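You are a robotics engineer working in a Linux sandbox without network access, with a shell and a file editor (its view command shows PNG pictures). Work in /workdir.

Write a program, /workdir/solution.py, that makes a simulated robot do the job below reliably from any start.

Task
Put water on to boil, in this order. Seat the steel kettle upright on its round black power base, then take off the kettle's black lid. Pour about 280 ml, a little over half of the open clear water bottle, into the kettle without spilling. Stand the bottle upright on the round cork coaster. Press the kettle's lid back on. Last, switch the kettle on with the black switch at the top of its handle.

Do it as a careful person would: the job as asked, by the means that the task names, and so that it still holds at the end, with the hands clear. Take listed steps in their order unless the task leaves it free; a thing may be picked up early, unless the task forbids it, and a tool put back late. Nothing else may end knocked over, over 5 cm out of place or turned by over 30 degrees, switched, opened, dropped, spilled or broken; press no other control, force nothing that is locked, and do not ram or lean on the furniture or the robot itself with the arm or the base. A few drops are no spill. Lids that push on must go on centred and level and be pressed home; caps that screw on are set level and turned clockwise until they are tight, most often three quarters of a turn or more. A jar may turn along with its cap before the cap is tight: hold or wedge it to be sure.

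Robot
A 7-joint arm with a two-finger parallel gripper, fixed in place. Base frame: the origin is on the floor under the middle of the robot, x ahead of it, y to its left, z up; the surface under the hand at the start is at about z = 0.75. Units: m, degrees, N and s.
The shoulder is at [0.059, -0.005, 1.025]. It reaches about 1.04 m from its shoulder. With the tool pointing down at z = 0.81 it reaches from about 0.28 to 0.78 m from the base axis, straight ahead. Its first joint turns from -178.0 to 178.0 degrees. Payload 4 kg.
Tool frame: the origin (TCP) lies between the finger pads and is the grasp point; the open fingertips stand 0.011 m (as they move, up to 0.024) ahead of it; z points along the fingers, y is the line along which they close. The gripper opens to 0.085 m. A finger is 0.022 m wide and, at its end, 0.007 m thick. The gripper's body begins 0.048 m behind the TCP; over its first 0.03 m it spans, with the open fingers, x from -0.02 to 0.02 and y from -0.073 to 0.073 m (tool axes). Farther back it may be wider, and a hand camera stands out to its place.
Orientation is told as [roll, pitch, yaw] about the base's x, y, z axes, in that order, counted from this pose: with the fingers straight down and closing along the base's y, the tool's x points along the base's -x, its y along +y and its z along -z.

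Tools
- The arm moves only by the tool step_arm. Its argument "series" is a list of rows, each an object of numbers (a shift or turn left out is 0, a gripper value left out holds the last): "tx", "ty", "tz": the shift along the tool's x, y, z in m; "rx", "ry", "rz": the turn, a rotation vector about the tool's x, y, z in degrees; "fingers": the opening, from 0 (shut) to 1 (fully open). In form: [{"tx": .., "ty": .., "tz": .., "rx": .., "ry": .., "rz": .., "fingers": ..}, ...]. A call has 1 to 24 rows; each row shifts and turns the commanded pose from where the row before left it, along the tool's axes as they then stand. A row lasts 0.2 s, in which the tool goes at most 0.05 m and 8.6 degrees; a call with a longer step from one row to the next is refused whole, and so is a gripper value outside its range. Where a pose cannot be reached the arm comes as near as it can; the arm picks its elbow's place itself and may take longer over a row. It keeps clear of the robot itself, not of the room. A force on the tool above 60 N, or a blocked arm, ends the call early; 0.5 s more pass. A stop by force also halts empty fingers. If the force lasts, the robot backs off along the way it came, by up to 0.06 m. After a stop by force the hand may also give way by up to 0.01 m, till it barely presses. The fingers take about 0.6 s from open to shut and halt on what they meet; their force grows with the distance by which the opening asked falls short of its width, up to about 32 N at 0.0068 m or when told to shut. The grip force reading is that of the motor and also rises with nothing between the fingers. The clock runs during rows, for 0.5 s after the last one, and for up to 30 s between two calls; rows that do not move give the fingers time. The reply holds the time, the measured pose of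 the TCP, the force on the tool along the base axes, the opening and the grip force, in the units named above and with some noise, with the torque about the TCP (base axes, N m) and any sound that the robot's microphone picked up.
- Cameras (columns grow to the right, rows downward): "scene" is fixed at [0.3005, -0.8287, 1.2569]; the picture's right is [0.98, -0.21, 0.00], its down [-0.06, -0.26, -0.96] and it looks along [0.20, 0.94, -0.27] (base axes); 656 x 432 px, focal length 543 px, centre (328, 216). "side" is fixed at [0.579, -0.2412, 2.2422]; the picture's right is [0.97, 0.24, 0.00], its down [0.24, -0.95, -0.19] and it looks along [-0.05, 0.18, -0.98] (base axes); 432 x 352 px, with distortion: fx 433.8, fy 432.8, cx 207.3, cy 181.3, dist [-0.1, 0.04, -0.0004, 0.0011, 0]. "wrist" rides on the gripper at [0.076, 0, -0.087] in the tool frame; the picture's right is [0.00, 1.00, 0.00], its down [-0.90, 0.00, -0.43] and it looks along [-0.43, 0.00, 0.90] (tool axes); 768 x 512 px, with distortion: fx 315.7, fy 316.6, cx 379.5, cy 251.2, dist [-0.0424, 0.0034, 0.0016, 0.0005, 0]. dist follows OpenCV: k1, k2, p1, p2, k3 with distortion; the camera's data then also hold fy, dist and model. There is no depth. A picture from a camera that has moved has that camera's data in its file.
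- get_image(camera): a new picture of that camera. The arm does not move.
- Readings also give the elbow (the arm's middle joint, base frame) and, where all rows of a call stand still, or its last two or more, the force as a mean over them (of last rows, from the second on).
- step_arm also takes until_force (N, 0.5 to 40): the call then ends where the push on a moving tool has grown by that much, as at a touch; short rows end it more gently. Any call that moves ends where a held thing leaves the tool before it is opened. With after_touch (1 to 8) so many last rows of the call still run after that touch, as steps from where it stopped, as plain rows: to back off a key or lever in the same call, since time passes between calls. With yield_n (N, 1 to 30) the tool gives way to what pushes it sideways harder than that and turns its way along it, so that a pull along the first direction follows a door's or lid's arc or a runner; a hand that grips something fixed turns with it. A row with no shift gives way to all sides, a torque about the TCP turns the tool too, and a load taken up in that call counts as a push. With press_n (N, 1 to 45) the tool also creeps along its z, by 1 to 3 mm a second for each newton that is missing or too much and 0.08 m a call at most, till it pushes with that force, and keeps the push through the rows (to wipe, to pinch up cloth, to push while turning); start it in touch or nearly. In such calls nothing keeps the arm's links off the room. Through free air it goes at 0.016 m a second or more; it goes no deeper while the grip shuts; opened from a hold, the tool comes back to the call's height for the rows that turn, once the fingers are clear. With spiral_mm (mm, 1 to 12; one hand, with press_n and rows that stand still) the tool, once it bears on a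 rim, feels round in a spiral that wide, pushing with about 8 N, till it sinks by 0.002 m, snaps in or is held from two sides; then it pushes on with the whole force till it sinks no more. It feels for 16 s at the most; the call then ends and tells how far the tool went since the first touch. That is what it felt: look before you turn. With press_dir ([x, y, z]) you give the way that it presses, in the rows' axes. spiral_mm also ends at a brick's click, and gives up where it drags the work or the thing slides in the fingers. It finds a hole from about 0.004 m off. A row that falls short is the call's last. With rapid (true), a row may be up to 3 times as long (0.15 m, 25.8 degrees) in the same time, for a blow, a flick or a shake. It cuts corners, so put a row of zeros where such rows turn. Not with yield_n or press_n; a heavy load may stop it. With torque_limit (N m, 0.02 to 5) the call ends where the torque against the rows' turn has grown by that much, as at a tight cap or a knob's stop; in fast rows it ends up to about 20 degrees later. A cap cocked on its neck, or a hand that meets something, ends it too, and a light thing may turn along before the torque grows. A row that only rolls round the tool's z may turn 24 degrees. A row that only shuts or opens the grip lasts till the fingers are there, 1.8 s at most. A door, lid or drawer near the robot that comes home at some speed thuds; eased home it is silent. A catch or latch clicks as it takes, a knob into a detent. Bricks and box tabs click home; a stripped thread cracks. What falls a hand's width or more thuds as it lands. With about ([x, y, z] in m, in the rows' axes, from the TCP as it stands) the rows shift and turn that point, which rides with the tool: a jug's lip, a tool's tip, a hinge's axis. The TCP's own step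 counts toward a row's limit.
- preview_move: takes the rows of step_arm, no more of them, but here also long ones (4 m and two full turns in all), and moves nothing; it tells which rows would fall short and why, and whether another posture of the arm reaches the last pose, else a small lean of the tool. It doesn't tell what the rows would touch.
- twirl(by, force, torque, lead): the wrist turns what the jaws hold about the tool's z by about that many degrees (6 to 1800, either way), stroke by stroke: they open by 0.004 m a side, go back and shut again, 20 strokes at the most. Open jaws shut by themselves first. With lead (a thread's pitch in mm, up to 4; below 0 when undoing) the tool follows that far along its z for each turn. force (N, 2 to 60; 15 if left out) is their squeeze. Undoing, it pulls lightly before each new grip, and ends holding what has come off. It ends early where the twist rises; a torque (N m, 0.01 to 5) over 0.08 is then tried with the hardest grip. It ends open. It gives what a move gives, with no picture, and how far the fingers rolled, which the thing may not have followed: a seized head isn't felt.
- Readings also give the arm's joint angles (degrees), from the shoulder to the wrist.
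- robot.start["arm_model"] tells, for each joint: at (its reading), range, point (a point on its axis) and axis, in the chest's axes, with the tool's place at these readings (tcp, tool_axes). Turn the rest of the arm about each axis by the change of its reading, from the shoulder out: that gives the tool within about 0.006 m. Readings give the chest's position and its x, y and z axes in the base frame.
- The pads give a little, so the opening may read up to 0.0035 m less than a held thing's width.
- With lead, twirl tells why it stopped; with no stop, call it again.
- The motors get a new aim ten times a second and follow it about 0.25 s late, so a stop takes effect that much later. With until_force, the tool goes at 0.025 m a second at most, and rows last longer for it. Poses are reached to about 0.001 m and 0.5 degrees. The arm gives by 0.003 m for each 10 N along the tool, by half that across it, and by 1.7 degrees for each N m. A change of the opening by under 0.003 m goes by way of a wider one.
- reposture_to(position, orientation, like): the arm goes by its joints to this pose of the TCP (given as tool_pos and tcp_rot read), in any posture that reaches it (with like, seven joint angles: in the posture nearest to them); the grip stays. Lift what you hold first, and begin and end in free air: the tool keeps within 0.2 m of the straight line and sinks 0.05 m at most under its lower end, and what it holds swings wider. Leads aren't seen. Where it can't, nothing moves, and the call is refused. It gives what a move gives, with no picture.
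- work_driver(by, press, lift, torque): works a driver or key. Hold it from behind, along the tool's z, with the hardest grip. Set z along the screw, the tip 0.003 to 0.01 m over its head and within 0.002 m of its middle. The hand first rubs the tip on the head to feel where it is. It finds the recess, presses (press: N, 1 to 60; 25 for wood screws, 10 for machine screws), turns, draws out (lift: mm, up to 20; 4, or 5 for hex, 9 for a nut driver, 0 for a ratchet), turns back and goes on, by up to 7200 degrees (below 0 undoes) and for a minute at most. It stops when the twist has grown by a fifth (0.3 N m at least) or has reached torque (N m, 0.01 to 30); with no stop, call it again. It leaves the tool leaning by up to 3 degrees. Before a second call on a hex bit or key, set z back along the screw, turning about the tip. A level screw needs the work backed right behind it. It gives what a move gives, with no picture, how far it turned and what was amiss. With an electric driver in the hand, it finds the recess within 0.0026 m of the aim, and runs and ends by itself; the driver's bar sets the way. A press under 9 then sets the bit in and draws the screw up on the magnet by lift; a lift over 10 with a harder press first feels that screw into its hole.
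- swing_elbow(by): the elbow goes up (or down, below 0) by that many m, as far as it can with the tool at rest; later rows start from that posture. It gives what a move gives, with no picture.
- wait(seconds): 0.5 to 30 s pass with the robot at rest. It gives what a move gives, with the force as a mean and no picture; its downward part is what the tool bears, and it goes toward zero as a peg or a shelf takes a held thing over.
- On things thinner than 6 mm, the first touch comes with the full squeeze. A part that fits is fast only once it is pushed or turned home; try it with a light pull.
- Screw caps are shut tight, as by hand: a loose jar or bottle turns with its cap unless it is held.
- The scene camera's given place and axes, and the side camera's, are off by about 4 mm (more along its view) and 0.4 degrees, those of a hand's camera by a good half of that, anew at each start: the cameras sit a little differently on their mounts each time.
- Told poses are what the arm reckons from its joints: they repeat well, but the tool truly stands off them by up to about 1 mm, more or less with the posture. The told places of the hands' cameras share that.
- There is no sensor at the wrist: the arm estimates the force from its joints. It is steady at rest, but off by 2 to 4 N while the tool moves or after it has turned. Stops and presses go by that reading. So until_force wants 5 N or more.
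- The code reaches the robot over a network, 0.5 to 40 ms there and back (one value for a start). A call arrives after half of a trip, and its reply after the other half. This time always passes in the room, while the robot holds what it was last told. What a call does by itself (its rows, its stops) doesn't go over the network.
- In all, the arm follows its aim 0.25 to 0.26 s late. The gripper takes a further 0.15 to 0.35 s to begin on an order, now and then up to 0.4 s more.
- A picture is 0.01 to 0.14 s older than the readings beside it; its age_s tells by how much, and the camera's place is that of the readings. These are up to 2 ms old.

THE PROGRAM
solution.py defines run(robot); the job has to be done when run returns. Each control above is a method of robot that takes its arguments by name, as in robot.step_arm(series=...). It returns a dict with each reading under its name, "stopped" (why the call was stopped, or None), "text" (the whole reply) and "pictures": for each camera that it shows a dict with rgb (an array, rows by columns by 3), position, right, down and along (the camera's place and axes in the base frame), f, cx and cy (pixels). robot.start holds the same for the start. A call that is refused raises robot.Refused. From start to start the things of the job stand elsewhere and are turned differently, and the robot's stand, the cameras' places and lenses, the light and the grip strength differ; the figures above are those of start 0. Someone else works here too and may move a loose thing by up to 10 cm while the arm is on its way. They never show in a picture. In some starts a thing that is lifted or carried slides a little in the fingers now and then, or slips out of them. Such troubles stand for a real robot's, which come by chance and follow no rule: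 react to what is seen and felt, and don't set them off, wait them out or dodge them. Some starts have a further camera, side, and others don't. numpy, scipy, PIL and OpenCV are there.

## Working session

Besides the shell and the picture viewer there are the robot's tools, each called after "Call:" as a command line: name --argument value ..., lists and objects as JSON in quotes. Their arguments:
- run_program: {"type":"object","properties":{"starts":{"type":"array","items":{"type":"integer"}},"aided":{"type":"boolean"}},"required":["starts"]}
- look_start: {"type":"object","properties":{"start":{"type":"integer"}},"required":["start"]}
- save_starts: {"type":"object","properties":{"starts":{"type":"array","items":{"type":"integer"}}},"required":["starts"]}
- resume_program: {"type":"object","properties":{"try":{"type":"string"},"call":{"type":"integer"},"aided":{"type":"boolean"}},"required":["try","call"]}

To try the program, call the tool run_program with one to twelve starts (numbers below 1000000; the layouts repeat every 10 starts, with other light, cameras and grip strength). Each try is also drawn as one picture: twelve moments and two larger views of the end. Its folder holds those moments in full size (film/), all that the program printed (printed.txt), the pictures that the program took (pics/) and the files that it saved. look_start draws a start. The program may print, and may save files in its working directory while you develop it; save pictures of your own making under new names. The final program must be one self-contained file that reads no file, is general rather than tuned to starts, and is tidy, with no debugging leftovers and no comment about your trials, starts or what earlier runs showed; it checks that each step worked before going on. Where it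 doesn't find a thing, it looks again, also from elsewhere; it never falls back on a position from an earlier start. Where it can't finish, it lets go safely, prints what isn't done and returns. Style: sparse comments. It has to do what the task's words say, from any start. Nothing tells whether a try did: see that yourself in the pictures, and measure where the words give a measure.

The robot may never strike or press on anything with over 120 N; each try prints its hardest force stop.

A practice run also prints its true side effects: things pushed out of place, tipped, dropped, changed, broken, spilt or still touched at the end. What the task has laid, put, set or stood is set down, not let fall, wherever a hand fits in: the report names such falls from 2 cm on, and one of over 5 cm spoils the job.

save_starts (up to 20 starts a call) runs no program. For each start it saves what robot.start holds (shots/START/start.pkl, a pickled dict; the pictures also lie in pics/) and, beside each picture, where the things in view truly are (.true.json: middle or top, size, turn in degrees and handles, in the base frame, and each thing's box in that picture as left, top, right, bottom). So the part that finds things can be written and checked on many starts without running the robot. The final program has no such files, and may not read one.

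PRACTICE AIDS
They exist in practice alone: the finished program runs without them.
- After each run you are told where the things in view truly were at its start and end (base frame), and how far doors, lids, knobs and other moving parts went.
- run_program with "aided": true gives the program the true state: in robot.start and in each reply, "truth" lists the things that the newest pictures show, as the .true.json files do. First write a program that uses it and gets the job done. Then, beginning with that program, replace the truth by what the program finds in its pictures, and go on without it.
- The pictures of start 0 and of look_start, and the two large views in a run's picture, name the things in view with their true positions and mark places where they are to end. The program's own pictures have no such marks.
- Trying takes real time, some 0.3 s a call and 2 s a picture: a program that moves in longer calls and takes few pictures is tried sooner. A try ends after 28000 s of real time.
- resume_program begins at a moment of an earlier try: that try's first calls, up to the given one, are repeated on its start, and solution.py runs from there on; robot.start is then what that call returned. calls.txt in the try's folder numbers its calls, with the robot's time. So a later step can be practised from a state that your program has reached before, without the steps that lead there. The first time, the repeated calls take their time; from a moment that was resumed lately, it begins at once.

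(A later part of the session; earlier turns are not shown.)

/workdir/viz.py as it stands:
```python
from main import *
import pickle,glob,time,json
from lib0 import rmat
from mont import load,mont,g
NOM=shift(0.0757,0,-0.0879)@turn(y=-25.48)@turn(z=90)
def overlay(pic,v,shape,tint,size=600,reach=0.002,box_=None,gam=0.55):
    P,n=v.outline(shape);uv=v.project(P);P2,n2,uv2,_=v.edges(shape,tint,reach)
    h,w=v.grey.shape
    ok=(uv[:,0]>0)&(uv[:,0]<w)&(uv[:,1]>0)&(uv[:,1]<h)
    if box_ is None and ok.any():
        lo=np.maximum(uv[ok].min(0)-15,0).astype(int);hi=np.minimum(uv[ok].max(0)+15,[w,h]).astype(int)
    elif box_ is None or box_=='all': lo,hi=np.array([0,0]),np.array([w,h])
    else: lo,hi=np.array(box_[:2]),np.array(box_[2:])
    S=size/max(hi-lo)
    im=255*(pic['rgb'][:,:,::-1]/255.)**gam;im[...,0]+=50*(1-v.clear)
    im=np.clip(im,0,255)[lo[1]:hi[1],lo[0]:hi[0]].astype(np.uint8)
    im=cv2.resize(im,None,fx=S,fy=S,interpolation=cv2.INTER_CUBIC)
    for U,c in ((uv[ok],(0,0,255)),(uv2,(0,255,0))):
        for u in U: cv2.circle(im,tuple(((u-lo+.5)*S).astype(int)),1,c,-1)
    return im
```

View /workdir/v/setbacks064.png

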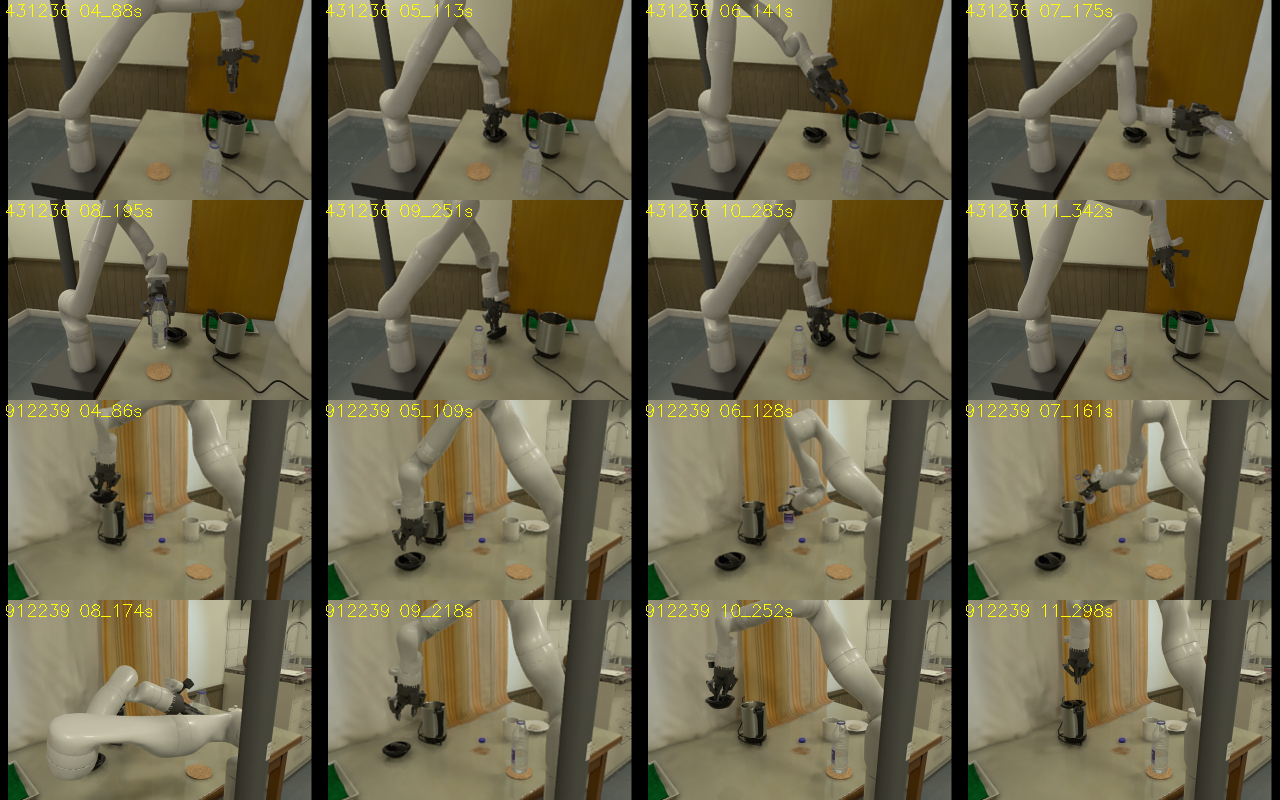

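View /workdir/v/ends064.png

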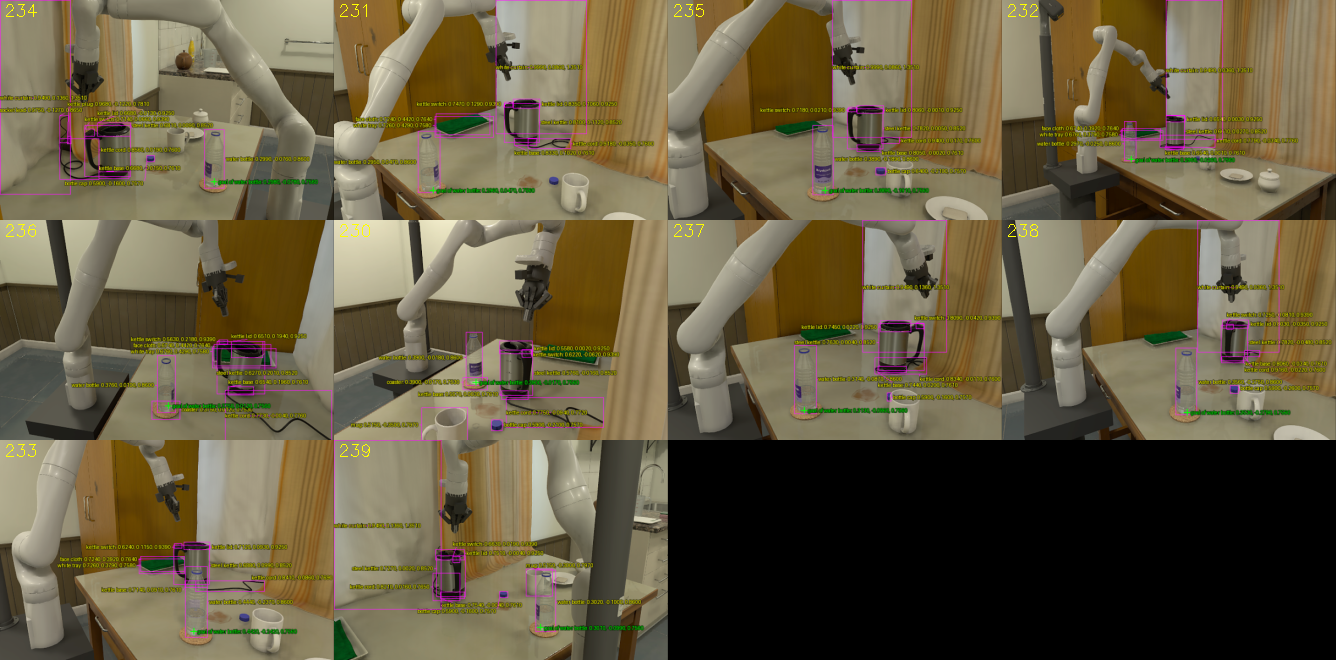

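```bash
cd /workdir && cat > t56.py <<'P'
from viz import *
import sys
for d in sorted(glob.glob('runs/063*')+glob.glob('runs/064*')):
    P=[]
    for f in sorted(glob.glob(d+'/pics/*wrist.png')):
        im=cv2.imread(f).astype(float);m=((im[...,0]-np.maximum(im[...,1],im[...,2]))/(im.mean(2)+30)>.15)[:380,250:510]
        ys,xs=np.nonzero(ndimage.binary_opening(m,iterations=2))
        if len(xs)>2500 and np.ptp(xs)>130:
            w=np.percentile(xs,99.5)-np.percentile(xs,.5);z=.0305*316/w;P.append((z*((np.percentile(ys,99.5)+np.percentile(ys,.5))/2-251)/316,z))
    P=np.array(P);print(d.split('start')[1],len(P),f"{1e3*np.linalg.norm(P[-1]-P[0]):.0f}mm" if len(P) else '',end=' | ')
P
python3 t56.py; echo; cmp solution.py sol_063.py && cmp solution.py runs/064_start5230/solution.py && echo same; grep -nE "open\(|pickle|truth|imwrite|imread|np\.load|DEBUG|trial|start [0-9]" solution.py; python3 -m pyflakes solution.py 2>&1 | head
```

```text
220 9 1mm | 221 9 1mm | 222 9 1mm | 223 9 4mm | 224 9 1mm | 225 9 0mm | 226 9 6mm | 227 9 14mm | 228 9 8mm | 229 9 1mm | 123234 9 1mm | 17231 9 0mm | 250235 9 2mm | 40232 9 1mm | 431236 9 4mm | 5230 9 1mm | 600237 9 0mm | 777238 9 7mm | 88233 9 1mm | 912239 9 1mm | 
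same
python3.13: No module named pyflakes
```

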